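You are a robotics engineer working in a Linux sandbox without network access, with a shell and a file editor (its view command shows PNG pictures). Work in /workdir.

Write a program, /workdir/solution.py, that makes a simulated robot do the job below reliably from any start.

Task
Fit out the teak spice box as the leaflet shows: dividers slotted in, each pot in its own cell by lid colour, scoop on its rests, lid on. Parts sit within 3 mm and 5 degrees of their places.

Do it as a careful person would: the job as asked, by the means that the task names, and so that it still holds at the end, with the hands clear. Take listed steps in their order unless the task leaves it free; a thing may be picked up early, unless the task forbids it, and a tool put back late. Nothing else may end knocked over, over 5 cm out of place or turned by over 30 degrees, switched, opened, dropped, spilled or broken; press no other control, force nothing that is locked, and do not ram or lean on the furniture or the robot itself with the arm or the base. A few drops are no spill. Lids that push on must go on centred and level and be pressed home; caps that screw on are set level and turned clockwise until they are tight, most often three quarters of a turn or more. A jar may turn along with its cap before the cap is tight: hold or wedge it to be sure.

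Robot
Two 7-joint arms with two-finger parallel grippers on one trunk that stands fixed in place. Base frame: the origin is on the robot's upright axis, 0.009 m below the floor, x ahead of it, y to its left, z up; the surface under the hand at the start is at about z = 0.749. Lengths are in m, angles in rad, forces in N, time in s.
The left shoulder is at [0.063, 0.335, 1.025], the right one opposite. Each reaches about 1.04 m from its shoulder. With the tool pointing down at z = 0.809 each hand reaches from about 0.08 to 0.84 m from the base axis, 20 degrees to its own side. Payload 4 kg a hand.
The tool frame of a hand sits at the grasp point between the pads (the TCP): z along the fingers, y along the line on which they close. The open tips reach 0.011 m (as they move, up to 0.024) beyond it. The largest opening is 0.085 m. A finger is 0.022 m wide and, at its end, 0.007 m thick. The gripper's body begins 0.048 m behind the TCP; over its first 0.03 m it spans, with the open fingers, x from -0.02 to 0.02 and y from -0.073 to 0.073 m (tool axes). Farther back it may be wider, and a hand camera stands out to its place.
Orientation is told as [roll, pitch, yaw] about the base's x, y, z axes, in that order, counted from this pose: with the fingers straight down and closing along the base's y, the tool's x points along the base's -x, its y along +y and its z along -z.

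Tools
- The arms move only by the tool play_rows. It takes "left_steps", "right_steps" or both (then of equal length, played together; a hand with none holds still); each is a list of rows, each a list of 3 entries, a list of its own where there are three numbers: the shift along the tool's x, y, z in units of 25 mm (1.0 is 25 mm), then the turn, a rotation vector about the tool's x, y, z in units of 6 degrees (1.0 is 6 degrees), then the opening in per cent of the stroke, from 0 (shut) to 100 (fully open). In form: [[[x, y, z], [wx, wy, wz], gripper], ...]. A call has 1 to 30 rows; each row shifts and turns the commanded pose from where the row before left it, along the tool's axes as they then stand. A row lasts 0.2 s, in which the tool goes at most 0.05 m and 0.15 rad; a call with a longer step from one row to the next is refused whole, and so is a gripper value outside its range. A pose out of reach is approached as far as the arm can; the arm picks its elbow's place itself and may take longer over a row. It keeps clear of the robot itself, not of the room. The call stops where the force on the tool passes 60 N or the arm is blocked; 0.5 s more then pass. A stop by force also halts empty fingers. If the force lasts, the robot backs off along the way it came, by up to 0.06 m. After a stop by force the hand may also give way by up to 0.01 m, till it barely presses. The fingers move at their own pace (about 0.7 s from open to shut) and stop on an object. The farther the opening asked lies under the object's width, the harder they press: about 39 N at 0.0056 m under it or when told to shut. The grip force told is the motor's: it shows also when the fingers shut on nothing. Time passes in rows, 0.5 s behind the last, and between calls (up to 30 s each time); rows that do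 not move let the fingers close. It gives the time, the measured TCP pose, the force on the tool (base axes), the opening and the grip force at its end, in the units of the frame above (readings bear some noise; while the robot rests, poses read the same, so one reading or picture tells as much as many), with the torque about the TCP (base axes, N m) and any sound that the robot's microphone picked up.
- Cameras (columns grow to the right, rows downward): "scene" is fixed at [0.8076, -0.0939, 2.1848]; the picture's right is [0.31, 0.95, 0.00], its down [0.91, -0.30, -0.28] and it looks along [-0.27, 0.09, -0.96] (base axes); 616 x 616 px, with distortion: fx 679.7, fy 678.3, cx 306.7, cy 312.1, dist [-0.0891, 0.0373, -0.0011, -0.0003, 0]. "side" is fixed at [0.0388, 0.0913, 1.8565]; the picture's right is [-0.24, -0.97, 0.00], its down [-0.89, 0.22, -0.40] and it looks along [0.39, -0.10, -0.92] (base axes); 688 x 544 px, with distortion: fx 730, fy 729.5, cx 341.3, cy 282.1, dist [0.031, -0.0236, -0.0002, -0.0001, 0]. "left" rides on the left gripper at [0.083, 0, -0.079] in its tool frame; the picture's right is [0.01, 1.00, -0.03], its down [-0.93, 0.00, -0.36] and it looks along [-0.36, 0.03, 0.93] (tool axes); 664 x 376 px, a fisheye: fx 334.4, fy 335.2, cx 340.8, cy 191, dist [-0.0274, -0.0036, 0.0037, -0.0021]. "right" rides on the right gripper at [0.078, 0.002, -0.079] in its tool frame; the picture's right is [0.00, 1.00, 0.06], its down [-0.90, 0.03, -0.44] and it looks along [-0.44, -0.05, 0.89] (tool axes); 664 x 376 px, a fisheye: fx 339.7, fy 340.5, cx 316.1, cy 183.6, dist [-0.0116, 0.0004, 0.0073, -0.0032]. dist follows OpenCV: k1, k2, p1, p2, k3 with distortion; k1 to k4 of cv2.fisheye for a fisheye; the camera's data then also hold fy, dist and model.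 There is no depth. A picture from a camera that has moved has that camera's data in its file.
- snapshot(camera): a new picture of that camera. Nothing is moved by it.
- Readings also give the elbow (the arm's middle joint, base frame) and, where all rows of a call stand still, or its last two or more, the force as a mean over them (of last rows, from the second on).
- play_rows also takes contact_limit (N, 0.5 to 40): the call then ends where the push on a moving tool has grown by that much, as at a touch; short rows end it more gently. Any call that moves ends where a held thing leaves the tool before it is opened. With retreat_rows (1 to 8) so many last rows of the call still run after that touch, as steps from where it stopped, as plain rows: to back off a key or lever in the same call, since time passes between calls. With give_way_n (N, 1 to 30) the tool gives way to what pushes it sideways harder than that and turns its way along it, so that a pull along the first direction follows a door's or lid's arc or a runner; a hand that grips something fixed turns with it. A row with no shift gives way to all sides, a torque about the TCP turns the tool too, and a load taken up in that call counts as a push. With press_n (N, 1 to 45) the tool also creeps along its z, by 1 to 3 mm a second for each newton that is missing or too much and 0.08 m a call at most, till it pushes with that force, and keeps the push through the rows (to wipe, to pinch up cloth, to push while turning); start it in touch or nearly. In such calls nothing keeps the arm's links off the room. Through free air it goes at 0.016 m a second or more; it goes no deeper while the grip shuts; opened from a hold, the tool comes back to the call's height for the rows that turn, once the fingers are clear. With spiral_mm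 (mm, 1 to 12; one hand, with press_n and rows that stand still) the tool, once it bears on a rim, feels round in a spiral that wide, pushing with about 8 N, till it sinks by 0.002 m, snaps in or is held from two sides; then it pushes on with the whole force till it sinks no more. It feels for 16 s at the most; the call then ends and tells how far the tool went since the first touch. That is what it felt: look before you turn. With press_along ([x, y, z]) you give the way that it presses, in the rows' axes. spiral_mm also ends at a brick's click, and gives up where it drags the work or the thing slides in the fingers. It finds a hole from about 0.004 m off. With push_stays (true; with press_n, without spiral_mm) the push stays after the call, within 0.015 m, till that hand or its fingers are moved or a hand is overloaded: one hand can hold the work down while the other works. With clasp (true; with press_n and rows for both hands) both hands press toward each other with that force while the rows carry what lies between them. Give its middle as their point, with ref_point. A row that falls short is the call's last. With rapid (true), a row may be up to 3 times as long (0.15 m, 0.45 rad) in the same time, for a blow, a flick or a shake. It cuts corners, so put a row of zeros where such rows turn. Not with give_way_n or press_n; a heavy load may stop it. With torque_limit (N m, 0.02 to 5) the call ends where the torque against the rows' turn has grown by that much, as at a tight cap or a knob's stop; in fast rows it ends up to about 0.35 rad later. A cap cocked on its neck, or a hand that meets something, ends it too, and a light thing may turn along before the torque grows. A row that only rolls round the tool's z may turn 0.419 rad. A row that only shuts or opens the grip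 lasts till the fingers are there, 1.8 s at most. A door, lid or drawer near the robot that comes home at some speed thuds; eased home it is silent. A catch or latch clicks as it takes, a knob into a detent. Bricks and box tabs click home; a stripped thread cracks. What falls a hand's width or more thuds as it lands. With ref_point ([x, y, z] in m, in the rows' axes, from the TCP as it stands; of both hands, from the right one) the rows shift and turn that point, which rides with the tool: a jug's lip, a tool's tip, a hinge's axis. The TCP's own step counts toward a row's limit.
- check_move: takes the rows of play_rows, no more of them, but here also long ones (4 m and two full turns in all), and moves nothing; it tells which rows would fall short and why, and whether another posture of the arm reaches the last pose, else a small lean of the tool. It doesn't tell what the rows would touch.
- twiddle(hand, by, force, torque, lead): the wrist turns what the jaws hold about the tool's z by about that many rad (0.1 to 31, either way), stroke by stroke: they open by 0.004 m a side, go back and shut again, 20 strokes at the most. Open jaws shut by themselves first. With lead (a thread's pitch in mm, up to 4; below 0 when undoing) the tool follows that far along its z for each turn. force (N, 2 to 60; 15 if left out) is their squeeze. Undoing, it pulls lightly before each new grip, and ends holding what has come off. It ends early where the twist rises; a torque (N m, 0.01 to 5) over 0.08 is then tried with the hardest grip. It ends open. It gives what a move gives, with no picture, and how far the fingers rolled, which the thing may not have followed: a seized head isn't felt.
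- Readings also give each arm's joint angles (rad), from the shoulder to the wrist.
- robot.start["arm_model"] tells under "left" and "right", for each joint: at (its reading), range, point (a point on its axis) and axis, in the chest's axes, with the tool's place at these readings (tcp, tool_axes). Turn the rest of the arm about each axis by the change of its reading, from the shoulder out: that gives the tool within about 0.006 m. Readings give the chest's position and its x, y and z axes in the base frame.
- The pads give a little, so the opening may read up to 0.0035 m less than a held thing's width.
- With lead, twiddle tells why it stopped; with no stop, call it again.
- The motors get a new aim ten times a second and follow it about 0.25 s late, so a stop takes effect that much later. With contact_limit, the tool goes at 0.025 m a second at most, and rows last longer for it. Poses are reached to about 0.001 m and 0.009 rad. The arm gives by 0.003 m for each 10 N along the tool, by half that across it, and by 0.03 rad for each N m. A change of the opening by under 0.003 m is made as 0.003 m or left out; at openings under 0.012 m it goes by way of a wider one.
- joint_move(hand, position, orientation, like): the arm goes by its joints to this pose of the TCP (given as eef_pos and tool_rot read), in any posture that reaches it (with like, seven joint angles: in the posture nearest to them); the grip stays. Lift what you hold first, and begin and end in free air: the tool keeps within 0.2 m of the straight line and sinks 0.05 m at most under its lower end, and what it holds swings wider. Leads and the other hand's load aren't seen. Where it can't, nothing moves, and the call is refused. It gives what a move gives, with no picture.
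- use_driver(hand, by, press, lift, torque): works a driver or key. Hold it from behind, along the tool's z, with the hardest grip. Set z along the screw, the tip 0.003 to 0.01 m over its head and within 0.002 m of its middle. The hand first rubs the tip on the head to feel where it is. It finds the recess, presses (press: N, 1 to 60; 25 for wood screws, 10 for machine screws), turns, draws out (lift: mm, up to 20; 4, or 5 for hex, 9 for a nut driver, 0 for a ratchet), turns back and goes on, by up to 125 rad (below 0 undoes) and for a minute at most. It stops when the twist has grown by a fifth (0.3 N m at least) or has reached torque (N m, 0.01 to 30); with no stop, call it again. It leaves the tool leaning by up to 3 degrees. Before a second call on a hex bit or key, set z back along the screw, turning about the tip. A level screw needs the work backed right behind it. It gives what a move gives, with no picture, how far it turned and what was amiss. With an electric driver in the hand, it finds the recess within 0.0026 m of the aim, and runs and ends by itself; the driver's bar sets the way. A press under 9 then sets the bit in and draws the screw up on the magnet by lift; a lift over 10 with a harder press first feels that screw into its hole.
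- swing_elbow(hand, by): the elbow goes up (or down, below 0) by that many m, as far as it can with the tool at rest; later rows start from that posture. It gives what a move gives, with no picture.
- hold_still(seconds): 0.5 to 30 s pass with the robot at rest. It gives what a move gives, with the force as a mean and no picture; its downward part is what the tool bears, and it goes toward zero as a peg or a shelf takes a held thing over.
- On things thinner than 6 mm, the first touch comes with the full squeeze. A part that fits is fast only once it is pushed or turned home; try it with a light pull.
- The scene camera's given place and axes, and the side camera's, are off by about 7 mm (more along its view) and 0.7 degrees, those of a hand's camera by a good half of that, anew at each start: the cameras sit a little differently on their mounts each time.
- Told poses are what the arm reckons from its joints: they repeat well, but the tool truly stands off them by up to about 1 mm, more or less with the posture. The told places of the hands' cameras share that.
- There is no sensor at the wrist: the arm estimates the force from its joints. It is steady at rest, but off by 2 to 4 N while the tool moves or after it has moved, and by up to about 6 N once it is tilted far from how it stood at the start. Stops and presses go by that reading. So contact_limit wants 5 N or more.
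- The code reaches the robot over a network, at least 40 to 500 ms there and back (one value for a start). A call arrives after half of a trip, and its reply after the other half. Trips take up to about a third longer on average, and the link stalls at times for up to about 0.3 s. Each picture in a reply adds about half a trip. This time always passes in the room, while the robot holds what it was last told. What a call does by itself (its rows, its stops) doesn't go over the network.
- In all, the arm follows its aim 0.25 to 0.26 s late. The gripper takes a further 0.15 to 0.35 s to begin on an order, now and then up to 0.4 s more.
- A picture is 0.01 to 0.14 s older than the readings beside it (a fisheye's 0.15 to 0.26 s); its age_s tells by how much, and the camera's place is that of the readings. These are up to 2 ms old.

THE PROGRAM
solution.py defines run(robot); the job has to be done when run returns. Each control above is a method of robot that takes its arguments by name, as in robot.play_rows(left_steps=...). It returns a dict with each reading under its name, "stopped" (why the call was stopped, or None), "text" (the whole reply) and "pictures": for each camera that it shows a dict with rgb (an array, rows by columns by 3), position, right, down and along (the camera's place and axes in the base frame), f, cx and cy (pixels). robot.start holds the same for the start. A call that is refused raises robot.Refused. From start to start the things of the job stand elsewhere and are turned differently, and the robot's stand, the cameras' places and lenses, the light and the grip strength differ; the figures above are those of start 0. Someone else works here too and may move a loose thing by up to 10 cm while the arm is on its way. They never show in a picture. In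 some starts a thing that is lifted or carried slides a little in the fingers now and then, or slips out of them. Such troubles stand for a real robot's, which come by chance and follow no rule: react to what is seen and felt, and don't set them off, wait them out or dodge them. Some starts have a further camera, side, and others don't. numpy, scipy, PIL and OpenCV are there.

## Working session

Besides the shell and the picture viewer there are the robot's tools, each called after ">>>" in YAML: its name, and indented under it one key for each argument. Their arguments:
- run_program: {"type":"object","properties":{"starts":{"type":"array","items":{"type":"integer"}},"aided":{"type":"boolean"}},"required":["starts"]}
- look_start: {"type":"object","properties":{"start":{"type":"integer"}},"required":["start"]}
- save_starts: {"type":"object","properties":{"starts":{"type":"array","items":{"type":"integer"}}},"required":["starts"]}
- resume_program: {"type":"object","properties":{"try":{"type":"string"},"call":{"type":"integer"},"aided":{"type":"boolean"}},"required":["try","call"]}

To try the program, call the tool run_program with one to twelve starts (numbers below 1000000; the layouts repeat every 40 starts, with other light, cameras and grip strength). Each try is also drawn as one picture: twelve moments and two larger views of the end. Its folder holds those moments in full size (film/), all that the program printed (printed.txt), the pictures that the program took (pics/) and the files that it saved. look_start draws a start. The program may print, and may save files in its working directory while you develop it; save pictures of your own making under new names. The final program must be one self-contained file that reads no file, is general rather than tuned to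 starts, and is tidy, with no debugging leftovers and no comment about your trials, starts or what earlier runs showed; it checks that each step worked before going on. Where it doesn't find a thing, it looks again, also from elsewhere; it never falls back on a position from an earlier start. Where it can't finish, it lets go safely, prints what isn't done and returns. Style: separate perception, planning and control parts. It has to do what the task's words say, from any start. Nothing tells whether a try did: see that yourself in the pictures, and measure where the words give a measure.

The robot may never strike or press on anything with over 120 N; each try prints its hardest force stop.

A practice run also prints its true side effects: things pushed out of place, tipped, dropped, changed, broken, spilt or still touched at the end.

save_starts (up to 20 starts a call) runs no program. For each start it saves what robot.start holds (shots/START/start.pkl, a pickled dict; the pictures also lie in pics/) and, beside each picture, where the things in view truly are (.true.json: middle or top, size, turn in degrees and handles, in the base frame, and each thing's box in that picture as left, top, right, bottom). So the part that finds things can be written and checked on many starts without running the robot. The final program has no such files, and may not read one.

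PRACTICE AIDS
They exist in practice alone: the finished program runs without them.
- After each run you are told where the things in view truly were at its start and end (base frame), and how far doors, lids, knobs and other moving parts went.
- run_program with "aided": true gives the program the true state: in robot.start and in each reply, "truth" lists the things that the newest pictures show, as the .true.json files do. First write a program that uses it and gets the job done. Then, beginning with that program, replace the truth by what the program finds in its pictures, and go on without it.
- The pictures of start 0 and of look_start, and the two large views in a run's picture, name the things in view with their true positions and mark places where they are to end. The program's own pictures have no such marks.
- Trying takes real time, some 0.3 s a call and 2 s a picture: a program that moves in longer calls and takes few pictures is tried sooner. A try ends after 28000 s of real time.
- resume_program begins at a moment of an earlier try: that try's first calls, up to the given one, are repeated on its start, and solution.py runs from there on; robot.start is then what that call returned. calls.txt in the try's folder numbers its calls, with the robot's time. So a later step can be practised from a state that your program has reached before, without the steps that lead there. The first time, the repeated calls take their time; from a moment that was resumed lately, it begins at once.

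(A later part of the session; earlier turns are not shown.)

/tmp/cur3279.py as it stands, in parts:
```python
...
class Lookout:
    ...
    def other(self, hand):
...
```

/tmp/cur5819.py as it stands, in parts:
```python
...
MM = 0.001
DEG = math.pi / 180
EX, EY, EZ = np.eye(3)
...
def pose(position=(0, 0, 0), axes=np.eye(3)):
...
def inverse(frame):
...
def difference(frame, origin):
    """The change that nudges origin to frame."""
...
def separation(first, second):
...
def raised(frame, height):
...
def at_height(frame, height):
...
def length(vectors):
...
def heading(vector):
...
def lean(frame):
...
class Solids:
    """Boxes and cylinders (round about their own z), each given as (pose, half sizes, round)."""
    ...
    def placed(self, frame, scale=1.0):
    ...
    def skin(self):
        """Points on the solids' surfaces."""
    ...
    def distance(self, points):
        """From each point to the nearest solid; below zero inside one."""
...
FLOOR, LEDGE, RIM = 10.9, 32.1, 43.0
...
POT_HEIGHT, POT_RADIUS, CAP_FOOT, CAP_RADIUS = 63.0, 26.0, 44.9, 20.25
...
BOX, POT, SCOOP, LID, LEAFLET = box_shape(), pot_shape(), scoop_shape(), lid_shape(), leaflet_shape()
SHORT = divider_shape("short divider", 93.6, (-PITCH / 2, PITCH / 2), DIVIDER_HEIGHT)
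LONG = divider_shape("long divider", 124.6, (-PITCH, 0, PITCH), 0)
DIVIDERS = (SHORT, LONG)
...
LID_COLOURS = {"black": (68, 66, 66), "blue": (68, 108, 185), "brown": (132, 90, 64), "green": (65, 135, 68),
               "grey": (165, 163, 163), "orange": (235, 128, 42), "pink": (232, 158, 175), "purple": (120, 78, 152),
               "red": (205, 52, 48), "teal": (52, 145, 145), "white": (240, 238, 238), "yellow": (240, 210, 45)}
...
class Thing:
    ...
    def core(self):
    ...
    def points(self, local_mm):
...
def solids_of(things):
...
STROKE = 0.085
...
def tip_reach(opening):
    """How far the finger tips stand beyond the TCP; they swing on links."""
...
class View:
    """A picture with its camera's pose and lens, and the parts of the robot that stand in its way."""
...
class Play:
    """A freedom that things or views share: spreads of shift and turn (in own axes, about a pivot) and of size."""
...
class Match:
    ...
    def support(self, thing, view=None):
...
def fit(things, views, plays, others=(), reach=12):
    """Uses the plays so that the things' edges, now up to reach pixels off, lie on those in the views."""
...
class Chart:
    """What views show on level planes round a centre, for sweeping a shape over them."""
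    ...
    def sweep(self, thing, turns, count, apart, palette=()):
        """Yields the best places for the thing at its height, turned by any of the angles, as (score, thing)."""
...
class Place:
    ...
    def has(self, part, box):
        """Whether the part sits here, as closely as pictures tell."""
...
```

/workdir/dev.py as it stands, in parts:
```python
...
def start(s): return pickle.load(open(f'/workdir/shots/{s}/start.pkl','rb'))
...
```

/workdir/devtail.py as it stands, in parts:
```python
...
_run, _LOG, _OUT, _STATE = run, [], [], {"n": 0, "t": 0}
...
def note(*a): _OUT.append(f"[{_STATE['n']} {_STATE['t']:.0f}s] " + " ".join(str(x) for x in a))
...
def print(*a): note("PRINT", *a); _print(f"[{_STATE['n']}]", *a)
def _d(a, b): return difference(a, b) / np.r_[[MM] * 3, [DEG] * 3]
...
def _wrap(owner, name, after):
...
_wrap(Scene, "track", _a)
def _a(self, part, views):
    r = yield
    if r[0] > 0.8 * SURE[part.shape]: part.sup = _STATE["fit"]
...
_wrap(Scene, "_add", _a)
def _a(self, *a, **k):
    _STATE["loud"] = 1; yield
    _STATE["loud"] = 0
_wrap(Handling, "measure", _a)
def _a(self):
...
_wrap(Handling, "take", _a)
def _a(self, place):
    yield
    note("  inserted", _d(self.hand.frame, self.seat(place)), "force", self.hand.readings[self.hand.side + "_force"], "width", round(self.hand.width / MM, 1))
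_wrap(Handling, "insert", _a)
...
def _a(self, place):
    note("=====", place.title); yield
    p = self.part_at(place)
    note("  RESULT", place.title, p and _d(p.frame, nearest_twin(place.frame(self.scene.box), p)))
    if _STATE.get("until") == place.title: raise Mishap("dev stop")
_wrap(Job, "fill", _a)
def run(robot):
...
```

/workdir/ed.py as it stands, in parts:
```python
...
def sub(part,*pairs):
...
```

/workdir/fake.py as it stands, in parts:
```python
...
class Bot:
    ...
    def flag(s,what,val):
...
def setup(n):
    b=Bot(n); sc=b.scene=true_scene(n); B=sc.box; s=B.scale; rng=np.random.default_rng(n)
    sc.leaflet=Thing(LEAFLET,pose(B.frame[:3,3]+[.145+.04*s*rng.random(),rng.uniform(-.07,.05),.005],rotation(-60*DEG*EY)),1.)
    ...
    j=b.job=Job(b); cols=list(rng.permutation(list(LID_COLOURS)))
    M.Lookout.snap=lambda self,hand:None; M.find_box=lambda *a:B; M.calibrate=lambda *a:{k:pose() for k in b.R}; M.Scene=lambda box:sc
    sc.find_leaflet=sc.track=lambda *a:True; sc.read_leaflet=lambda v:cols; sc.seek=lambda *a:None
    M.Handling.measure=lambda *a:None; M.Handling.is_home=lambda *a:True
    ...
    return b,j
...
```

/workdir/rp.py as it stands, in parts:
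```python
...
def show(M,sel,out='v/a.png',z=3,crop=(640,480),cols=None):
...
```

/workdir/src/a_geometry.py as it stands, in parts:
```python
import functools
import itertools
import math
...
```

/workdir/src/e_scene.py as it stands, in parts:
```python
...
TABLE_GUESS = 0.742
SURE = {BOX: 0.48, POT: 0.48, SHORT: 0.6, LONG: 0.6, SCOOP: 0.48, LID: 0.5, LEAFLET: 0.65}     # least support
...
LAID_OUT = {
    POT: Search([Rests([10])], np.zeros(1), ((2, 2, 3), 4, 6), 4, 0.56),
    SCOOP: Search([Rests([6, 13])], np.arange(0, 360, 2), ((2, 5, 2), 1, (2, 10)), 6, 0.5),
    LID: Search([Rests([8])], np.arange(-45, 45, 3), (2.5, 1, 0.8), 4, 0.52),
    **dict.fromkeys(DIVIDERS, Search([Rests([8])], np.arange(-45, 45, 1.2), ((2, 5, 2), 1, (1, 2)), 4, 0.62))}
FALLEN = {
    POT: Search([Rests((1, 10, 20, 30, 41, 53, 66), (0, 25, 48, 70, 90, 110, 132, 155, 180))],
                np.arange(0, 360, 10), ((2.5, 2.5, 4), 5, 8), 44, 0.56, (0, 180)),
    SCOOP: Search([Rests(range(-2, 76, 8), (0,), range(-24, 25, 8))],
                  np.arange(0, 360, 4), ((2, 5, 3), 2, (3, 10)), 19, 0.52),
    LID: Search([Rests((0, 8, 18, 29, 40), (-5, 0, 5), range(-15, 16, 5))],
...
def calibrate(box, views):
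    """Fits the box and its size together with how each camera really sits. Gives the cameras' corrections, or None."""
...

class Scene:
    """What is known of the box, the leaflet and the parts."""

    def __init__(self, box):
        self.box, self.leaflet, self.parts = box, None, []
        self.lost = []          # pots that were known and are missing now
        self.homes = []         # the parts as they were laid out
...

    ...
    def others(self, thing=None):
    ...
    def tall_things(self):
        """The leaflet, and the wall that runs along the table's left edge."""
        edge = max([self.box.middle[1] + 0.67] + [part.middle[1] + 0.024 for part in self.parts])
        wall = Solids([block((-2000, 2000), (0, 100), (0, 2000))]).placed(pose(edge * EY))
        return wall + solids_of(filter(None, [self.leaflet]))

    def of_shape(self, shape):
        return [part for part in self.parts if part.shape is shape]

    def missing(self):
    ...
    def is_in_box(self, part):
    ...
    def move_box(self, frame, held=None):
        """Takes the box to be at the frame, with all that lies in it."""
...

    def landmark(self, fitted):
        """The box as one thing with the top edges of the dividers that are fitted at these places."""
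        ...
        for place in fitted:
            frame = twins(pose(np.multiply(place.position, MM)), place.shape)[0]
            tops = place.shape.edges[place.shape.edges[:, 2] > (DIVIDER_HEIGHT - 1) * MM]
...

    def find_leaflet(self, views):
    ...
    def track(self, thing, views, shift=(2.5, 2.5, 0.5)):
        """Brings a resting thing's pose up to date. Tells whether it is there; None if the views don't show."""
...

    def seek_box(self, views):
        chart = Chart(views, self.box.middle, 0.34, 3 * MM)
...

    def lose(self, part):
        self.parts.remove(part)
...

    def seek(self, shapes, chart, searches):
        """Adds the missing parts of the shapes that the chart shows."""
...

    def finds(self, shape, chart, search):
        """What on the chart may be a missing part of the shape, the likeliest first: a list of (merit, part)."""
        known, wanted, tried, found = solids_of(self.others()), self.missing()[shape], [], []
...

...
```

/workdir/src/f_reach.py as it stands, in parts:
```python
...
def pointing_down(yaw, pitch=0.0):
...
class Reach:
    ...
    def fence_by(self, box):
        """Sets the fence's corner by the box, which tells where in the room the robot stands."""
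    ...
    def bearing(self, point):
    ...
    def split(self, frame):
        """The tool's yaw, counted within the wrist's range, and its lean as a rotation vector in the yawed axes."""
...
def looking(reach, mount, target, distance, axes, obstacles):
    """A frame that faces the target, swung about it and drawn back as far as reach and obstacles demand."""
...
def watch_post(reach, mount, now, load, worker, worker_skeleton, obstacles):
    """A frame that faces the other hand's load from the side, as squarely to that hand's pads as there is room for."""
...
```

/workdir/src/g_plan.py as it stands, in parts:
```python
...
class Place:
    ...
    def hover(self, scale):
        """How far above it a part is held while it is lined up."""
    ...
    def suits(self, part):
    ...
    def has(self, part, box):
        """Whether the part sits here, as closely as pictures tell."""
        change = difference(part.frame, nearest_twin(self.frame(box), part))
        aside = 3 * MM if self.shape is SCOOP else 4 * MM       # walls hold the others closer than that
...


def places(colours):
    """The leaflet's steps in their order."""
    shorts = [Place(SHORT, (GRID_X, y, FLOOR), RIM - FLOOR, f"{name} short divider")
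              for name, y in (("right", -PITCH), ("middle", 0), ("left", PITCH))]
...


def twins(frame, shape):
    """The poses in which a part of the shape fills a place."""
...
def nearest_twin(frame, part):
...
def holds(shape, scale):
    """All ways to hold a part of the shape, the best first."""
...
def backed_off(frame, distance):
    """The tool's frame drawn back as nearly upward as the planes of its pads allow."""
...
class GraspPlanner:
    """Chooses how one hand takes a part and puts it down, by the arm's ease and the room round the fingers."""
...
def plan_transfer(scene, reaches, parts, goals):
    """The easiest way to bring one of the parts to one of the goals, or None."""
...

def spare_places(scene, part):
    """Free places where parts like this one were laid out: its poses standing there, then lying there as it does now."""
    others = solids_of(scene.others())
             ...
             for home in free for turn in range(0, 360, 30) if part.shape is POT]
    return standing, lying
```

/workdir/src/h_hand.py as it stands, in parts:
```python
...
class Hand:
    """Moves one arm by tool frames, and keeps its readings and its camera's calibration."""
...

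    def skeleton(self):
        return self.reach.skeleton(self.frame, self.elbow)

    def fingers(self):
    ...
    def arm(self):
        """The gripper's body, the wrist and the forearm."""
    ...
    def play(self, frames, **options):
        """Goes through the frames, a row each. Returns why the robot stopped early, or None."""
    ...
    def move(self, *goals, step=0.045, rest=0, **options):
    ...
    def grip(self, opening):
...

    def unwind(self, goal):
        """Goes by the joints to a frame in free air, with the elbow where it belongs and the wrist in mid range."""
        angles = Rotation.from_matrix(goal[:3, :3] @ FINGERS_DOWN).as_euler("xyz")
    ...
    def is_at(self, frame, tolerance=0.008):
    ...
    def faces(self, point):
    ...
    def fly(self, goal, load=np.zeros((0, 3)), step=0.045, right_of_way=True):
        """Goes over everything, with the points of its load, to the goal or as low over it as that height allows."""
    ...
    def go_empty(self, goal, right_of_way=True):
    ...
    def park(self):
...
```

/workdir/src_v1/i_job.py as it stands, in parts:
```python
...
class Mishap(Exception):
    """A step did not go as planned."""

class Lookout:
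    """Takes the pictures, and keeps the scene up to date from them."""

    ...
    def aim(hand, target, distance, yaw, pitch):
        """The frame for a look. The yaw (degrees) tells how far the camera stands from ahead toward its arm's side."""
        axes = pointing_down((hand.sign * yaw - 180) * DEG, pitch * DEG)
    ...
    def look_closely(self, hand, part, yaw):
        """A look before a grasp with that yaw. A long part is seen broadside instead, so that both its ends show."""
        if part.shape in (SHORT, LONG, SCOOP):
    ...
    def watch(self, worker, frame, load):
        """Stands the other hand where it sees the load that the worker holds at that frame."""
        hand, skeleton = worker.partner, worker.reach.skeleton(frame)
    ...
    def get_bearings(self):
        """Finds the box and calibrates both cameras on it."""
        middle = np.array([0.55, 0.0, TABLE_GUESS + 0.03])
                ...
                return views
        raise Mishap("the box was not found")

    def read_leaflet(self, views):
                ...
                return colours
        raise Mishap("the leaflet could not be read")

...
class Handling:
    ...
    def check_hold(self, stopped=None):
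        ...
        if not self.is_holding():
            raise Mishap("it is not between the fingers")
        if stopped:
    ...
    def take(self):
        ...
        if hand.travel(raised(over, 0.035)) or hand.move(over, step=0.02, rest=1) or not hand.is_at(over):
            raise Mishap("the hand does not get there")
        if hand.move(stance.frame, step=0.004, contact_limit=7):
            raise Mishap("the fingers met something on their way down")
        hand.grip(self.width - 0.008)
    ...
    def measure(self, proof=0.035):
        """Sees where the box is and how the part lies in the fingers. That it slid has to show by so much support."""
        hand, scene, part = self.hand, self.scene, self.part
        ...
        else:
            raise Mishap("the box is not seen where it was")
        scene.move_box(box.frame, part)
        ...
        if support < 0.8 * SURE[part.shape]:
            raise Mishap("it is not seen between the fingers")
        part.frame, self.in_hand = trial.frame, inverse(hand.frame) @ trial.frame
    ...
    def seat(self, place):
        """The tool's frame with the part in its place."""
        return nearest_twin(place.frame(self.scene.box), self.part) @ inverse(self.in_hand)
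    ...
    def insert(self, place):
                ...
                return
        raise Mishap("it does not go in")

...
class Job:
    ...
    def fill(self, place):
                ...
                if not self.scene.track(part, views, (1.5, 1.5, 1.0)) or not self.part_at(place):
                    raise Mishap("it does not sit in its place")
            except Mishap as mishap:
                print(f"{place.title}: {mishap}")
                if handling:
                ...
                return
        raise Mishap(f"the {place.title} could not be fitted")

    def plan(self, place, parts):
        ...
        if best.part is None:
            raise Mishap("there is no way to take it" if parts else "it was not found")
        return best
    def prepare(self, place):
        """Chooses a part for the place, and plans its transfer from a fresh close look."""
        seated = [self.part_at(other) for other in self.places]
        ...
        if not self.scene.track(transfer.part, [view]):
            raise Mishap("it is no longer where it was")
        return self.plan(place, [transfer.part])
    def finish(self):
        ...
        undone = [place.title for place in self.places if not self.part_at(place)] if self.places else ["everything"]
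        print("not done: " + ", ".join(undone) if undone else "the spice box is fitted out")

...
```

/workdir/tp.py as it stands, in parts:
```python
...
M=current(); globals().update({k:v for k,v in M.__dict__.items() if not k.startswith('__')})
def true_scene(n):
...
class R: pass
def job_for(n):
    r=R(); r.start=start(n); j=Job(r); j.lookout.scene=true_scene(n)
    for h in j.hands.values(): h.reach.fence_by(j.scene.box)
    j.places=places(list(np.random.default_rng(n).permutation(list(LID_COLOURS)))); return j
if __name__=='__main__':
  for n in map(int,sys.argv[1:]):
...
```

```bash
cd /workdir && cat ed.py mk.sh && cat > src/i_look.py <<'EOF'


# ======================================================================================
# Control: looking
# ======================================================================================

# Looks as (distance, yaw, pitch); those at a mat also tell how far ahead of its middle they aim.
CALIBRATION_LOOKS = ((0.31, 125, -15), (0.21, 85, 20), (0.36, 30, 30), (0.22, -15, 0), (0.30, -65, -10))
LEAFLET_LOOKS = (("right", 0.34, -150, -20), ("right", 0.38, -120, -10), ("left", 0.36, 110, -10))
MAT_LOOKS = ((-0.03, 0.35, -45, 15), (0.05, 0.35, 0, 12), (-0.11, 0.35, 15, 20), (-0.02, 0.35, 70, 14))
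WIDE_LOOKS = ((0.38, -120, 4), (0.38, -40, 4), (0.38, 40, 4), (0.38, 120, 4))
CLOSE_RANGE = {POT: 0.21, SHORT: 0.21, LONG: 0.23, SCOOP: 0.21, LID: 0.32}
MATS = {"right": (LID, SHORT), "left": (POT, LONG, SCOOP)}
SEARCH_AREAS = ((-0.03, 0), (-0.05, 0.3), (-0.05, -0.3), (0.05, 0.56), (0.3, 0.42), (0.05, -0.56), (0.3, -0.42))


class Mishap(Exception):
    """A step did not go as planned."""


class Lookout:
    """Takes the pictures, and keeps the scene up to date from them."""

    def __init__(self, robot, hands):
        self.robot, self.hands, self.scene = robot, hands, None
        self.variety = itertools.cycle((0, 22, -22))

    def snap(self, hand):
        picture = self.robot.snapshot(camera=hand.side)["pictures"][hand.side]
        blockers = hand.fingers() + hand.partner.fingers() + hand.partner.arm()
        return View(picture, hand.side, blockers, hand.correction)

    @staticmethod
    def aim(hand, target, distance, yaw, pitch):
        """The frame for a look. The yaw (degrees) tells how far the camera stands from ahead toward its arm's side."""
        axes = pointing_down((hand.sign * yaw - 180) * DEG, pitch * DEG)
        return looking(hand.reach, hand.mount, target, distance, axes, hand.obstacles)

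    def look(self, hand, *aim):
        hand.go_empty(self.aim(hand, *aim))
        return self.snap(hand)

    def look_round(self, target, looks, hand=None, turn=0):
        """Views from several sides, their yaws counted from the arm's own bearing."""
        hand = hand or self.hands["left" if target[1] > self.scene.box.middle[1] - 0.05 else "right"]
        hand.partner.park()
        turn += hand.sign * hand.reach.bearing(target) / DEG
        return [self.look(hand, target, distance, turn + yaw, pitch) for distance, yaw, pitch in looks]

    def look_closely(self, hand, part, yaw):
        """A look before a grasp with that yaw. A long part is seen broadside instead, so that both its ends show."""
        if part.shape in (SHORT, LONG, SCOOP):
            easiest = hand.reach.bearing(part.middle) - math.pi
            yaw = easiest + math.remainder(heading(part.frame[:3, 1]) + math.pi / 2 - easiest, math.pi)
        return self.look(hand, part.middle, CLOSE_RANGE[part.shape], hand.sign * (yaw / DEG + 180), 8)

    def watch(self, worker, frame, load):
        """Stands the other hand where it sees the load that the worker holds at that frame."""
        hand, skeleton = worker.partner, worker.reach.skeleton(frame)
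        if worker.is_gripping:
            skeleton = np.vstack([skeleton, worker.skeleton()])
        post = watch_post(hand.reach, hand.mount, hand.frame, load, frame, skeleton, solids_of(self.scene.others()))
        if not hand.is_at(post, 0.03):
            hand.go_empty(post)

    def warn_hands(self):
        """Tells the hands what they have to keep above and clear of."""
        for hand in self.hands.values():
            hand.level, hand.obstacles = self.scene.free_level(), self.scene.tall_things()

    def beside_box(self, ahead, left):
        return self.scene.box.middle + [ahead, left, 0.02]

    def get_bearings(self):
        """Finds the box and calibrates both cameras on it."""
        middle = np.array([0.55, 0.0, TABLE_GUESS + 0.03])
        for attempt in range(3):
            posts = {hand: self.aim(hand, middle + [0.04 * attempt, 0.13 * hand.sign, 0], 0.45, 60, 12)
                     for hand in self.hands.values()}
            for hand, post in posts.items():
                hand.unwind(post)
                hand.grip(STROKE)
            views = [self.snap(hand) for hand in posts]
            box = find_box(views, middle, 0.42)
            if box is None:
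                continue
            self.scene = Scene(box)
            self.warn_hands()
            for hand in reversed(posts):
                hand.reach.fence_by(box)
                views += self.look_round(self.beside_box(0, 0), CALIBRATION_LOOKS, hand)
            corrections = calibrate(box, views)
            if corrections:
                for side, correction in corrections.items():
                    self.hands[side].correction = correction
                self.scene.find_leaflet(views)
                return
        raise Mishap("the box was not found")

    def read_leaflet(self):
        for side, *aim in LEAFLET_LOOKS:
            hand, leaflet = self.hands[side], self.scene.leaflet
            self.warn_hands()
            hand.partner.park()
            target = leaflet.points((130, -30, 0)) if leaflet else self.beside_box(0.25, 0) + 0.09 * EZ
            view = self.look(hand, target, *aim)
            colours = self.scene.find_leaflet([view]) and self.scene.read_leaflet(view)
            if colours:
                return colours
        raise Mishap("the leaflet could not be read")

    def survey_mats(self):
        scene = self.scene
        centres = {side: self.beside_box(-0.05, 0.31 * hand.sign) for side, hand in self.hands.items()}
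        for side, shapes in MATS.items():
            hand = self.hands[side]
            self.warn_hands()
            hand.partner.park()
            views = [self.look(hand, centres[side] + ahead * EX, *aim) for ahead, *aim in MAT_LOOKS]
            scene.review(views, centres[side], 0.22)
            scene.seek(shapes, Chart(views, centres[side], (0.33, 0.3), 1.5 * MM), LAID_OUT)
        for side, shapes in MATS.items():
            if scene.missing().keys() & shapes:
                self.survey(centres[side], 0)
        scene.homes = [replace(part) for part in scene.parts]

    def inspect(self, point, shape, turn=0):
        """Looks closely from three sides at a spot where a missing part of the shape may lie."""
        views = self.look_round(point, [(CLOSE_RANGE[shape] + 0.025, yaw, 0) for yaw in (110, 0, -110)], turn=turn)
        half = length(shape.core[:, :3]).max() + (0.12 if shape is LID else 0.06)
        self.scene.review(views, point, 0.1)
        self.scene.seek([shape], Chart(views, point, half, 2 * MM), FALLEN)
        self.warn_hands()

    def survey(self, centre, turn, hints=()):
        """Looks over an area and follows up what may be a missing part. Tells whether the box was seen."""
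        scene, centre = self.scene, np.r_[centre[:2], self.scene.table + 0.03]
        views = self.look_round(centre, WIDE_LOOKS, turn=turn)
        box_seen = scene.review(views, centre, 0.24)
        chart = Chart(views, centre, 0.3, 3 * MM)
        for shape in scene.missing():
            leads = scene.leads(shape, chart) + [hint for hint in hints if hint.shape is shape]
            for lead in spread_out(leads, 0.05):
                if shape in scene.missing():
                    self.inspect(lead.middle, shape, turn)
        return box_seen

    def search(self, place, gone):
        """Surveys round a part that has gone, then the box, then the whole table until there is a part for the place."""
        scene, turn = self.scene, next(self.variety)
        if gone and self.survey(gone.middle, turn, [gone]) and not scene.missing():
            return
        for area in SEARCH_AREAS:
            self.survey(self.beside_box(*area), turn)
            if scene.part_at(place) or any(map(place.suits, scene.loose())):
                return

    def check_pots(self):
        """Looks whether every pot is still in its cell."""
        views = self.look_round(self.beside_box(0, 0), WIDE_LOOKS[1:3])
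        if not self.scene.review(views, self.scene.box.middle, 0.0):
            raise Mishap("the box is not seen where it was")
        for pot in self.scene.of_shape(POT):
            frame = pot.frame
            if self.scene.track(pot, views) is False:
                self.scene.lose(pot)
            pot.frame = frame
        if POT in self.scene.missing():
            raise Mishap("a pot is not seen in its cell")
EOF
git mv 2>/dev/null; rm src/i_job.py; cat > src/j_job.py <<'EOF'


# ======================================================================================
# Control: the job
# ======================================================================================

class Handling:
    """Carries out one transfer of a part."""

    PROOF = 0.035       # the gain in support by which a part has to show that it slid in the fingers

    def __init__(self, lookout, transfer):
        self.lookout, self.scene, self.transfer, self.part = lookout, lookout.scene, transfer, transfer.part
        self.stance = transfer.take
        self.refuge = transfer.take.frame       # where the hand sets the part down if it cannot go on
        self.in_hand = self.grasped = inverse(self.stance.hold.frame)
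        self.proof = self.PROOF if lean(self.part.frame) < 4 * DEG and transfer.meeting is None else 0.0

    @property
    def hand(self):
        return self.lookout.hands[self.stance.side]

    @property
    def width(self):
        return self.stance.hold.width

    def check_hold(self, stopped=None):
        self.part.frame = self.hand.frame @ self.in_hand
        if not self.hand.holds(self.width):
            raise Mishap("it is not between the fingers")
        if stopped:
            raise Mishap(stopped)

    def check_arrival(self, hand, goal):
        if not hand.is_at(goal):
            raise Mishap("the hand does not get there")

    def note_grasp(self, stance):
        """The fingers have closed at about that stance, and have centred the part between them."""
        self.stance = stance
        offset = inverse(self.hand.frame) @ stance.frame
        offset[1, 3] = 0
        self.in_hand = self.grasped = offset @ inverse(stance.hold.frame)
        self.check_hold()

    def take(self):
        hand, stance = self.hand, self.stance
        hand.opening = self.width + 2 * stance.gap
        over = backed_off(stance.frame, 0.035)
        if not hand.fly(raised(over, 0.035)):
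            hand.move(over, step=0.02, rest=1)
        self.check_arrival(hand, over)
        if hand.move(stance.frame, step=0.004, contact_limit=7) and not hand.is_at(stance.frame, 3 * MM):
            self.scene.bumps += Solids(hand.fingers().items[::3])
            raise Mishap("the fingers met something on their way down")
        hand.squeeze(self.width)
        self.note_grasp(stance)
        self.check_hold(hand.move(raised(hand.frame, 0.012), step=0.004))
        self.scene.bumps = Solids()

    def load(self):
        return self.part.shape.solids.placed(self.in_hand, self.part.scale).skin()

    def carry(self, goal):
        self.check_hold(self.hand.fly(goal, self.load(), step=0.03))

    def hand_over(self):
        """Passes the part to the other hand in the air."""
        giver, taker, hold = self.hand, self.hand.partner, self.transfer.put.hold
        back = pose(-HANDOVER_RUN * EZ)
        giving, taking = self.transfer.meeting @ inverse(self.in_hand), self.transfer.meeting @ hold.frame
        self.carry(giving @ back)
        taker.go_empty(taking @ back)
        taker.grip(hold.width + 2 * HANDOVER_GAP)
        self.check_hold(giver.move(giving @ back, giving, step=0.02, rest=1))
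        self.check_arrival(giver, giving)
        self.find_in_hand([self.lookout.snap(hand) for hand in (giver, taker)], 0.0)
        taking = self.part.frame @ hold.frame
        if not taker.move(taking @ back, taking @ pose(-0.045 * EZ), step=0.02, rest=1):
            taker.move(taking, step=0.004, contact_limit=10)
        if taker.is_at(taking, 4 * MM):
            taker.squeeze(hold.width)
        passed = taker.holds(hold.width)
        leaver, keeper = (giver, taker) if passed else (taker, giver)
        leaver.grip((self.width if passed else hold.width) + 2 * HANDOVER_GAP)
        if passed:
            self.note_grasp(replace(self.transfer.put, frame=taking))
            self.refuge = refuge_for(self.scene, self.transfer, taker.reach)
        for hand in (leaver, keeper):
            hand.move(hand.frame @ back, step=0.015)
        leaver.park()
        self.check_hold(None if passed else "the other hand did not get hold of it")

    def find_box(self, views):
        """Fits the box, and lets the watching camera give way to the one on the working hand."""
        scene, watching = self.scene, views[1]
        told, grid = watching.frame, self.part.shape not in DIVIDERS
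        blockers = [other for other in scene.others(scene.box) if not (grid and other.shape in DIVIDERS)]
        for wide in (1, 4):
            box = scene.box_with_dividers() if grid else replace(scene.box)
            plays = [Play([box], (1.5 * wide, 1.5 * wide, 0.7), (0.05, 0.05, 0.4 * wide)), Play([watching], 0.7, 0.1)]
            if fit([box], views, plays, blockers, 10 + 5 * wide).support(box) > SURE[BOX]:
                scene.move_box(box.frame, self.part)
                return True
            watching.frame = told
        return False

    def find_in_hand(self, views, proof):
        hand, part, found = self.hand, self.part, []
        pads = inverse(self.grasped) @ pose((tip_reach(self.width) - 0.008) * EZ)
        for doubt, shift, turn, reach in ((0, 0.8, 0.4, 10), (proof, 2.5, 2.5, 20), (proof + 0.01, 9, 10, 44)):
            trial = replace(part, frame=hand.frame @ self.grasped)
            plays = [Play([trial], (shift, 0.4, shift), (0.5, turn, 0.4), pivot=pads)]
            if part.shape is SCOOP:
                plays.append(Play([trial], 0, (0, turn, 0)))
            found.append((fit([trial], views, plays, self.scene.others(part), reach).support(trial) - doubt, trial))
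        best = max(found, key=lambda item: item[0])
        if best[0] < 0.8 * SURE[part.shape]:
            raise Mishap("it is not seen between the fingers")
        part.frame, self.in_hand = best[1].frame, inverse(hand.frame) @ best[1].frame
        if best is not found[0]:
            self.grasped = self.in_hand

    def measure(self, proof):
        """Sees where the box is and how the part lies in the fingers."""
        hand = self.hand
        if not hand.partner.faces(self.part.middle):
            self.lookout.watch(hand, hand.frame, self.part)
        views = [self.lookout.snap(hand.partner), self.lookout.snap(hand)][::-1]
        self.check_hold()
        if not self.find_box(views) and not self.scene.seek_box(views, self.part):
            raise Mishap("the box is not seen where it was")
        self.find_in_hand(views, proof)

    def seat(self, place):
        """The tool's frame with the part in its place."""
        return nearest_twin(place.frame(self.scene.box), self.part) @ inverse(self.in_hand)

    def line_up(self, place, proof):
        hand, height = self.hand, place.hover(self.part.scale)
        for _ in range(4):
            goal = raised(self.seat(place), height)
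            self.check_hold(hand.move(goal, step=0.02, rest=1))
            self.check_arrival(hand, goal)
            self.measure(proof)
            shift, turn = separation(hand.frame, raised(self.seat(place), height))
            if shift < 3 * MM and turn < 2 * DEG:
                return

    def insert(self, place):
        hand, entry = self.hand, place.entry * self.part.scale * MM + 0.004
        if place.shape in (SCOOP, LID):     # these are lined up lower than the tops of the pots
            self.measure(self.proof)
        for attempt, aside in enumerate((0 * EX, 0 * EX, EX, -EX, EY, -EY)):
            self.line_up(place, 0.0 if attempt == 1 else self.proof)
            seat = pose(1.5 * MM * self.scene.box.frame[:3, :3] @ aside) @ self.seat(place)
            self.check_hold(hand.move(at_height(seat, hand.frame[2, 3] - 0.002)))
            if not hand.move(raised(seat, entry), step=0.005, contact_limit=8):
                hand.play([raised(seat, height) for height in np.arange(entry - MM, -3 * MM, -2 * MM)], contact_limit=8)
            self.check_hold()
            height = (hand.frame - seat)[2, 3]
            if height < 10 * MM if self.part.shape is POT else height < place.drop + 3.5 * MM and self.is_home(place):
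                return
        raise Mishap("it does not go in")

    def is_home(self, place):
        self.measure(self.PROOF)
        home = replace(self.part, frame=nearest_twin(place.frame(self.scene.box), self.part))
        return length(self.part.core() - home.core()).max() < place.drop + 2.5 * MM

    def press_home(self):
        self.hand.play([self.hand.frame] * 8, press_n=20, press_along=(-self.hand.frame[2, :3]).tolist())

    def set_down(self, frame):
        """Lowers the part at the tool's frame until it touches."""
        if not self.hand.move(raised(frame, 0.025), step=0.02, rest=1):
            self.hand.move(raised(frame, -3 * MM), step=0.002, contact_limit=7)
        self.part.frame = self.hand.frame @ self.in_hand

    def let_go(self, gap):
        if self.part.shape is SCOOP:
            self.hand.move(raised(self.hand.frame, 0.8 * MM))
        self.hand.grip(max(self.width + 2 * gap, 0.0125))
        over = backed_off(self.hand.frame, 0.03)
        self.hand.move(over, step=0.01)
        self.hand.move(raised(over, 0.04), rest=1)

    def break_off(self):
        """Ends the transfer safely: a part that is still held is set down."""
        if self.hand.holds(self.width):
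            self.hand.fly(self.refuge, self.load(), step=0.03)
            self.part.frame = self.hand.frame @ self.in_hand
        if self.hand.holds(self.width):
            self.set_down(self.refuge)
        self.let_go(self.stance.gap)

    def deliver(self, place):
        """Brings the part into the place; without one, to the spare place that the transfer names."""
        try:
            self.take()
            if self.transfer.meeting is not None:
                self.hand_over()
            self.carry(self.transfer.put.frame)
            if place:
                self.insert(place)
            else:
                self.set_down(self.transfer.put.frame)
        except Mishap:
            self.break_off()
            raise
        if place and place.shape is LID:
            self.press_home()
        self.let_go(self.transfer.put.gap)


class Job:
    ATTEMPTS = 9

    def __init__(self, robot):
        readings = dict(robot.start)
        self.hands = {side: Hand(robot, side, readings) for side in ("right", "left")}
        self.hands["left"].partner, self.hands["right"].partner = self.hands.values()
        self.lookout = Lookout(robot, self.hands)
        self.attempts = collections.Counter()
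        self.focus = None       # the part that is being dealt with

    @property
    def scene(self):
        return self.lookout.scene

    def work(self):
        self.lookout.get_bearings()
        self.scene.places = places(self.lookout.read_leaflet())
        self.lookout.survey_mats()
        while self.scene.empty_places():
            self.attempt(self.next_place())

    def next_place(self):
        """An empty place of the first step that is not complete. One that gave trouble waits for the others."""
        empty = self.scene.empty_places()
        place = min((place for place in empty if place.shape is empty[0].shape), key=lambda one: self.attempts[one] // 3)
        if self.attempts[place] >= self.ATTEMPTS:
            raise Mishap(f"the {place.title} could not be fitted")
        return place

    def attempt(self, place):
        self.focus = None
        self.attempts[place] += 1 if parts_for(self.scene, place) else 3
        try:
            self.fill(place)
        except Mishap as mishap:
            print(f"{place.title}: {mishap}")
            if self.focus in self.scene.parts:
                self.scene.lose(self.focus)
            self.lookout.search(place, self.focus)

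    def fill(self, place):
        self.lookout.warn_hands()
        if place.shape is SCOOP and self.attempts[place] == 1:
            self.lookout.check_pots()
            self.inspect_scoop()
        transfer, goal = self.prepare(place)
        Handling(self.lookout, transfer).deliver(goal)
        if goal:
            views = [self.lookout.snap(hand) for hand in self.hands.values()]
            if not self.scene.track(transfer.part, views, (1.5, 1.5, 1.0)) or not self.scene.part_at(place):
                raise Mishap("it does not sit in its place")

    def inspect_scoop(self):
        """How far the scoop is rolled on its round handle shows only from close by."""
        for self.focus in self.scene.of_shape(SCOOP):
            self.scene.lose(self.focus)
            self.lookout.inspect(self.focus.middle, SCOOP)

    def plan(self, place, parts):
        """A transfer of one of the parts and its goal: the place, or None where it has to be set aside first."""
        if not parts:
            raise Mishap("it was not found")
        self.focus, reaches = parts[0], {side: hand.reach for side, hand in self.hands.items()}
        seats = twins(raised(place.frame(self.scene.box), place.drop), place.shape)
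        transfer = place.suits(parts[0]) and plan_transfer(self.scene, reaches, parts, seats)
        if transfer:
            return transfer, place
        for goals in spare_places(self.scene, parts[0]):
            transfer = plan_transfer(self.scene, reaches, parts[:1], goals)
            if transfer:
                return transfer, None
        self.scene.bumps = Solids()
        raise Mishap("there is no way to take it")

    def prepare(self, place):
        """Chooses a part for the place, and plans its transfer from a fresh close look."""
        transfer, goal = self.plan(place, parts_for(self.scene, place))
        hand, self.focus = self.hands[transfer.take.side], transfer.part
        if goal and transfer.meeting is None:
            over = raised(transfer.put.frame, place.hover(self.focus.scale))
            self.lookout.watch(hand, over, replace(self.focus, frame=over @ inverse(transfer.put.hold.frame)))
        else:
            hand.partner.park()
        view = self.lookout.look_closely(hand, self.focus, hand.reach.split(transfer.take.frame)[0])
        if not self.scene.track(self.focus, [view]):
            raise Mishap("it is no longer where it was")
        return self.plan(place, [self.focus])

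    def finish(self):
        if self.scene:
            for hand in self.hands.values():
                hand.park()
        if not self.scene or not self.scene.places:
            print("not done: everything")
        elif self.scene.empty_places():
            print("not done: " + ", ".join(place.title for place in self.scene.empty_places()))
        else:
            print("the spice box is fitted out")


def run(robot):
    job = Job(robot)
    try:
        job.work()
    except Mishap as mishap:
        print(mishap)
    job.finish()
EOF
cat > q.py <<'EOF'
from ed import sub
sub('a', 'import functools\n', 'import collections\nimport functools\n')
sub('e',
'''        self.box, self.leaflet, self.parts = box, None, []
''','''        self.box, self.leaflet, self.parts, self.places = box, None, [], []
        self.left_edge = box.middle[1] + 0.67
''',
'''        edge = max([self.box.middle[1] + 0.67] + [part.middle[1] + 0.024 for part in self.parts])
''','''        edge = max([self.left_edge] + [part.middle[1] + 0.024 for part in self.parts])
''',
'''    def of_shape(self, shape):
''','''    def free_level(self):
        """A height that is clear of the filled box and of all parts."""
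        tops = [part.solids().skin()[:, 2].max() + 0.006 for part in self.parts]
        return max(tops + [self.table + (FLOOR + POT_HEIGHT) * self.box.scale * MM + 0.012])

    def part_at(self, place):
        return next((part for part in self.parts if place.has(part, self.box)), None)

    def empty_places(self):
        return [place for place in self.places if not self.part_at(place)]

    def loose(self):
        seated = [self.part_at(place) for place in self.places]
        return [part for part in self.parts if part not in seated]

    def of_shape(self, shape):
''',
('    def landmark(self, fitted):','            frame = twins('),
'''    def box_with_dividers(self):
        """The box as one thing with the top edges of its dividers."""
        edges, solids = [BOX.edges], BOX.solids
        for place in (place for place in self.places if place.shape in DIVIDERS):
''',
('    def seek_box(self, views):','    def lose('),
'''    def seek_box(self, views, held=None):
        chart = Chart(views, self.box.middle, 0.34, 3 * MM)
        for _, box in chart.sweep(self.box, np.arange(-45, 46, 3) * DEG, 3, 0.03):
            before = self.box.frame
            if fit([box], views, [Play([box], (4, 4, 0.3), (0, 0, 1.5))]).support(box) > 0.6 * SURE[BOX]:
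                self.move_box(box.frame, held)
                if self.track(self.box, views, (2.5, 2.5, 0.2)):
                    return True
                self.move_box(before, held)
        return False

    def review(self, views, centre, radius):
        """Brings the box and the loose parts round the centre up to date. Tells whether the box was seen."""
        box_seen = self.track(self.box, views, (2.5, 2.5, 0.2))
        if box_seen is False:
            box_seen = self.seek_box(views)
        for part in self.loose():
            if length((part.middle - centre)[:2]) < radius and self.track(part, views) is False:
                self.lose(part)
        return bool(box_seen)

''',
'''    def finds(self, shape, chart, search):
''','''    def leads(self, shape, chart):
        """What on the chart deserves a closer look for a missing part of the shape."""
        search = FALLEN[shape]
        likely = [part for merit, part in self.finds(shape, chart, search) if merit > search.least - 0.08]
        return spread_out(likely, 0.05)[:self.missing()[shape] + 1]

    def finds(self, shape, chart, search):
''',
'''class Scene:
''','''def spread_out(things, distance):
    """The things, less those within the distance of an earlier one."""
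    kept = []
    for thing in things:
        if all(length((thing.middle - other.middle)[:2]) > distance for other in kept):
            kept.append(thing)
    return kept


class Scene:
''')
sub('g',
('        change = difference(part.frame, nearest_twin(self.frame(box), part))','\n\ndef places('),
'''        if not self.suits(part):
            return False
        home = replace(part, frame=nearest_twin(self.frame(box), part))
        change = difference(part.frame, home.frame)
        aside = 3 * MM if self.shape is SCOOP else 4 * MM       # walls hold the others closer than that
        turn = change[3:] @ part.frame[:3, :3] * [1, 0.4 if self.shape is SCOOP else 1, 1]
        corners = self.shape.edges[:, :3] / MM
        rise = np.abs(part.points(corners) - home.points(corners))[:, 2].max()
        return length(change[:2]) < aside and rise < 6 * MM and length(turn) < 5 * DEG
''',
'''def spare_places(scene, part):
''','''def parts_for(scene, place):
    """The parts to choose from next. What lies in the way to the place comes first, then what has fallen on the box."""
    seat = twins(place.frame(scene.box), place.shape)[0]
    way = solids_of(Thing(place.shape, raised(seat, height), scene.box.scale) for height in (0, 0.025, 0.05))
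    suitable = [part for part in scene.loose() if place.suits(part)]
    strangers = [part for part in scene.loose()
                 if part not in suitable and way.distance(part.solids().skin()).min() < 0]
    return strangers[:1] or [part for part in suitable if scene.is_in_box(part)] or suitable


def spare_places(scene, part):
''',
'''    return standing, lying
''','''    return standing, lying


def refuge_for(scene, transfer, reach):
    """A frame at which the hand that puts the part could set it down instead."""
    put = transfer.put
    spare = GraspPlanner(scene, transfer.part, put.side, reach).put(put.hold, spare_places(scene, transfer.part)[0])
    return (spare if spare.hold else put).frame
''')
sub('h',
'''    def skeleton(self):
''','''    def holds(self, width):
        return self.opening < width and -0.0039 < self.width - width < 0.003

    def skeleton(self):
''',
'''    def unwind(self, goal):
''','''    def squeeze(self, width):
        self.grip(width - 0.008)

    def unwind(self, goal):
''')
EOF
python q.py && ls src
```

```text
import glob
def sub(part,*pairs):
    p=glob.glob(f'/workdir/src/{part}_*.py')[0] if len(part)==1 else '/workdir/'+part; s=open(p).read()
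    for a,b in zip(pairs[::2],pairs[1::2]):
        if isinstance(a,tuple):
            assert s.count(a[0])==1,(part,a[0],s.count(a[0])); i=s.index(a[0]); j=s.index(a[1],i+1) if a[1] else len(s); s=s[:i]+b+s[j:]
        else:
            assert s.count(a)==1,(part,a,s.count(a)); s=s.replace(a,b)
    open(p,'w').write(s)
#!/bin/sh
cd /workdir; cat src/*.py devtail.py > solution.py
[ -n "$1" ] && echo "$1" >> solution.py
python -m py_compile solution.py && wc -l solution.py
a_geometry.py
b_shapes.py
c_view.py
d_fit.py
e_scene.py
f_reach.py
g_plan.py
h_hand.py
i_look.py
j_job.py
```

```bash
cd /workdir && cat dump.py rp.py tl.py dev.py
```

```text
from rp import *
def dump(r):
    f=rundir(r)+'/fits.pkl'
    if not os.path.exists(f):
        M=replay(r); ids={}; VV=[]
        def tv(v):
            if id(v) not in ids: ids[id(v)]=len(VV); VV.append({**v.__dict__,'rgb':cv2.imencode('.png',v.rgb.astype(np.uint8))[1],'blockers':v.blockers.items})
            return ids[id(v)]
        tt=lambda t:(t.shape.kind,t.frame,t.scale)
        pickle.dump(([(n,tt(t),[tv(v) for v in V],[tt(o) for o in O],s) for n,t,V,O,s in M._FITS],VV),open(f,'wb'))
    return pickle.load(open(f,'rb'))
def fits(M,r,kind,sel=lambda n,s,V:True):
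    F,VV=dump(r); S={s.kind:s for s in (M.BOX,M.POT,M.SCOOP,M.LID,M.LEAFLET,M.SHORT,M.LONG)}
    def mv(i):
        v=M.View.__new__(M.View); v.__dict__.update(VV[i]); v.rgb=cv2.imdecode(v.rgb,1).astype(np.float32); v.blockers=M.Solids(v.blockers); return v
    mt=lambda t:M.Thing(S[t[0]],t[1],t[2])
    for n,t,V,O,s in F:
        if kind in t[0] and sel(n,s,V): yield n,mt(t),[mv(i) for i in V],[mt(o) for o in O]
def current():
    os.system('cat src/*.py > /tmp/cur%d.py'%os.getpid()); return module('/tmp/cur%d.py'%os.getpid())
import os,sys,pickle,glob,types
os.environ.setdefault('OMP_NUM_THREADS','1'); os.environ.setdefault('OPENBLAS_NUM_THREADS','1')
import numpy as np, cv2
from mont import mont
def rundir(r): return r if os.path.isdir(r) else glob.glob('/workdir/runs/*'+r.replace('/','_start'))[0]
def load(r): return pickle.load(open(rundir(r)+'/log.pkl','rb'))
class End(BaseException): pass
class Fake:
    class Refused(Exception): pass
    def __init__(s,r,until=10**9): s.start,s.log=load(r); s.i=0; s.until=until
    def __getattr__(s,name):
        def call(**kw):
            if s.i>=min(len(s.log),s.until): raise End('end')
            n,k,c=s.log[s.i]; s.i+=1
            if n!=name or set(k)!=set(kw) or k.get('camera')!=kw.get('camera'): raise End(f'diverged at {s.i}: {name} vs {n}')
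            if isinstance(c,str): raise s.Refused(c)
            return {**c,'pictures':{k:{**p,'rgb':cv2.imdecode(p['rgb'],1)} for k,p in c['pictures'].items()}}
        return call
def module(src):
    M=types.ModuleType('sol'); sys.modules['sol']=M; exec(compile(open(src).read(),src,'exec'),M.__dict__); M._print=lambda *a:None; return M
def replay(r,until=10**9,src=None,hook=None):
    M=module(src or rundir(r)+'/solution.py'); M._STATE.update(replay=1,keep=1)
    init=M.Job.__init__
    def keep(self,robot): init(self,robot); M.job=self
    M.Job.__init__=keep
    if hook: hook(M)
    try: M.run(Fake(r,until))
    except End as e:
        if str(e)!='end': print(e)
    return M
def draw(M,view,things,others=(),z=2,col=(0,255,0),crop=None):
    im=cv2.resize(view.rgb[...,::-1].astype(np.uint8),None,fx=z,fy=z,interpolation=cv2.INTER_CUBIC); pts=[]
    for t in things:
        P,E=M.visible_edges(t,view,M.solids_of(o for o in {*things,*others} if o is not t))
        A,B=[((view.pixels(P+g*E)*z+(z-1)/2)*16).astype(int) for g in(.5,-.5)]; pts+=list(A/16)
        for a,b in zip(A,B): cv2.line(im,tuple(map(int,a)),tuple(map(int,b)),col,1,cv2.LINE_AA,4)
    if crop:
        c=(np.min(pts,0)+np.max(pts,0))/2 if pts else view.pixels(things[0].middle)*z
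        im=cv2.getRectSubPix(im,crop,tuple(map(float,np.round(c))))
    return im
def show(M,sel,out='v/a.png',z=3,crop=(640,480),cols=None):
    ims=[]
    for n,kind in sel:
        n,t,V,O,s=[f for f in M._FITS if f[0]==n and kind in f[1].shape.kind][-1]
        for v in V:
            im=draw(M,v,[t],O,z,crop=crop); cv2.putText(im,f'{n} {v.camera}',(3,12),0,.45,(0,255,255)); ims.append(im)
    mont(ims,cols or 2,out)
"""python tl.py RUN from to [name-filter]: the calls with the truth"""
import sys
from rp import *
def extra(c): return [l[:170] for l in c['text'].split('\n') if not l.replace('play_rows ','').replace('joint_move ','').startswith(('left_','right_','chest','time_s','left joints','right joints'))]
if __name__=='__main__':
    s,L=load(sys.argv[1]); last={}
    for i in range(int(sys.argv[2])-1,min(int(sys.argv[3]),len(L))):
        n,k,c=L[i]
        if isinstance(c,str): print(i+1,n,c); continue
        side='left' if 'left_steps' in k else 'right' if 'right_steps' in k else k.get('hand') or k.get('camera')
        print(i+1,n[:5],side[0],len(k.get(side+'_steps',[])),*([c['time_s'],c[side+'_eef_pos'],c[side+'_width'],c[side+'_force'],extra(c)] if n!='snapshot' else []))
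        for o in c.get('truth') or []:
            if len(sys.argv)>4 and any(f in o['name'] for f in sys.argv[4:]):
                v=(o.get('centre'),o.get('yaw'),o.get('tilt'))
                if last.get(o['name'])!=v: print('      ',o['name'],*v)
                last[o['name']]=v
import json,glob,pickle,math
import numpy as np, cv2
from mont import mont
def truth(s):
    th={}
    for f in sorted(glob.glob(f'/workdir/shots/{s}/pics/*.true.json')):
        for t in json.load(open(f))['things']:
            th[(t['name'],tuple(t['centre']))]=t
    return list(th.values())
def start(s): return pickle.load(open(f'/workdir/shots/{s}/start.pkl','rb'))
def tbox(s):
    return [t for t in truth(s) if 'box' in t['name']][0]
def loadpic(f):
    f=f.rsplit('.',1)[0]
    p=json.load(open(f+'.json')); p['rgb']=cv2.imread(f+'.png')[...,::-1].copy(); return p
```

```bash
cd /workdir && cat > q.py <<'EOF'
from ed import sub
sub('devtail.py',
('def _a(self, part, views):\n    r = yield','def _a(self, *a, **k):\n    _STATE["loud"]'),
'''def _a(self, part, *a):
    r = yield
    part.merit = r[0]
_wrap(Scene, "_examine", _a)
def _desc(part): return f"{part.shape.kind} {getattr(part, 'merit', 0):.2f} {getattr(part, 'info', '')} {np.round(part.middle / MM, 1)} lean {lean(part.frame) / DEG:.1f} x {part.frame[:3, 0]} z {part.frame[:3, 2]}"
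def _a(self, part, views):
    yield
    note("add", _desc(part), part.label, part.colour)
_wrap(Scene, "_add", _a)
def _a(self, part):
    note("lose", part.shape.kind, part.label); yield
_wrap(Scene, "lose", _a)
def _a(self, *a):
    r = yield
    for part in r: note("lead", _desc(part))
_wrap(Scene, "leads", _a)
def _a(self, *a):
    r = yield
    note("seek_box", r, self.box.frame[:3, 3] / MM)
_wrap(Scene, "seek_box", _a)
def _a(self, centre, *a):
    note("survey", centre, "cpu", round(time.process_time())); yield
_wrap(Lookout, "survey", _a)
def _a(self, point, shape, *a):
    note("inspect", point, shape.kind); yield
_wrap(Lookout, "inspect", _a)
''',
('_wrap(Handling, "measure", _a)','def _a(self, place):\n    yield\n    note("  inserted"'),
'''_wrap(Handling, "find_box", _a); _wrap(Handling, "find_in_hand", _a)
def _a(self):
    t = self.transfer
    def tell(st):
        yaw, slant = self.lookout.hands[st.side].reach.split(st.frame)
        return f"{st.side} cost {st.cost:.2f} gap {st.gap / MM} yaw {yaw / DEG:.0f} tilt {length(slant) / DEG:.0f} hold {st.hold.frame[:3, 3] / MM}"
    note(f"take cost {t.cost:.2f}:", tell(t.take), "->", tell(t.put), "" if t.meeting is None else f"MEETING {t.meeting[:3, 3]}")
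    yield
_wrap(Handling, "take", _a)
def _a(self, stance):
    yield
    note("  width", round(self.hand.width / MM, 1), "of", round(self.width / MM, 1), "err", _d(self.hand.frame, stance.frame), "force", self.hand.readings[self.hand.side + "_force"])
_wrap(Handling, "note_grasp", _a)
''',
'''    p = self.part_at(place)''','''    p = self.scene.part_at(place)''',
'''    if _STATE.get("until") == place.title: raise Mishap("dev stop")
_wrap(Job, "fill", _a)''','''    if _STATE.get("until") == place.title and p or _STATE["n"] > _STATE.get("most", 1400): raise Mishap("dev stop")
_wrap(Job, "attempt", _a)''')
sub('tp.py',('def job_for(n):',None),'''def job_for(n):
    r=R(); r.start=start(n); j=Job(r); j.lookout.scene=true_scene(n)
    for h in j.hands.values(): h.reach.fence_by(j.scene.box)
    j.scene.places=places(list(np.random.default_rng(n).permutation(list(LID_COLOURS)))); return j
''')
sub('fake.py',
('    sc.find_leaflet=sc.track','if __name__'),
'''    sc.find_leaflet=sc.track=lambda *a:True; sc.read_leaflet=lambda v:cols; sc.seek=lambda *a:None; sc.missing=lambda:{}; M.Chart=lambda *a:None
    M.Handling.find_box=M.Handling.find_in_hand=M.Handling.is_home=lambda *a:True
    M.Job.inspect_scoop=lambda self:self.lookout.inspect(sc.of_shape(SCOOP)[0].middle,SCOOP); M.Lookout.search=lambda *a:None
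    def squeeze(self,w): b.held[self.side]=w; _squeeze(self,w)
    def hand_over(self): b.flag('HO',self.transfer.cost/100); _ho(self)
    def attempt(self,place):
        if not hasattr(b,'all'): b.all=list(sc.places)
        b.title=place.title.replace(' divider','').replace(' ','_') if place.shape is not POT else 'pot%d'%(b.all.index(place)-5)
        for _ in range(3):
            if parts_for(sc,place) and not sc.part_at(place): _attempt(self,place)
        if not sc.part_at(place): sc.places.remove(place)
    M.Hand.squeeze=squeeze; M.Handling.hand_over=hand_over; M.Job.attempt=attempt; M.print=lambda *a:b.flag(str(a[0]),0)
    return b,j
_squeeze,_attempt,_ho=M.Hand.squeeze,M.Job.attempt,M.Handling.hand_over
''')
EOF
python q.py && (timeout 550 python fake.py 0 1 2 > /tmp/f1 2>&1 & timeout 550 python fake.py 6 13 21 > /tmp/f2 2>&1; wait; cat /tmp/f1 /tmp/f2)
```

```text
0 [ 0.53 -0.03] t821 jm5 cpu43 middle_short:elbowbackl22@47
1 [ 0.67 -0.08] t887 jm10 cpu22 start:rack57@3 start:gap134@3 lid:rack69@308
2 [ 0.46 -0.  ] t857 jm7 cpu52 pot5:leafletl15@186
6 [0.58 0.02] t810 jm5 cpu37 start:rack59@3
13 [0.53 0.07] t793 jm4 cpu42 
21 [ 0.45 -0.12] t822 jm5 cpu31 start:rack36@24 start:elbowbackl-101@30 front_long:rack55@98 front_long:elbowbackl29@97
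```

```bash
cd /workdir && ./mk.sh && (nohup python fake.py 3 4 5 7 8 9 10 11 12 14 15 16 17 18 19 20 22 > /tmp/f1 2>&1 &) ; (nohup python fake.py 23 24 25 26 27 28 29 30 31 32 33 34 35 36 37 38 39 > /tmp/f2 2>&1 &); sleep 1
```

```text
2274 solution.py
```

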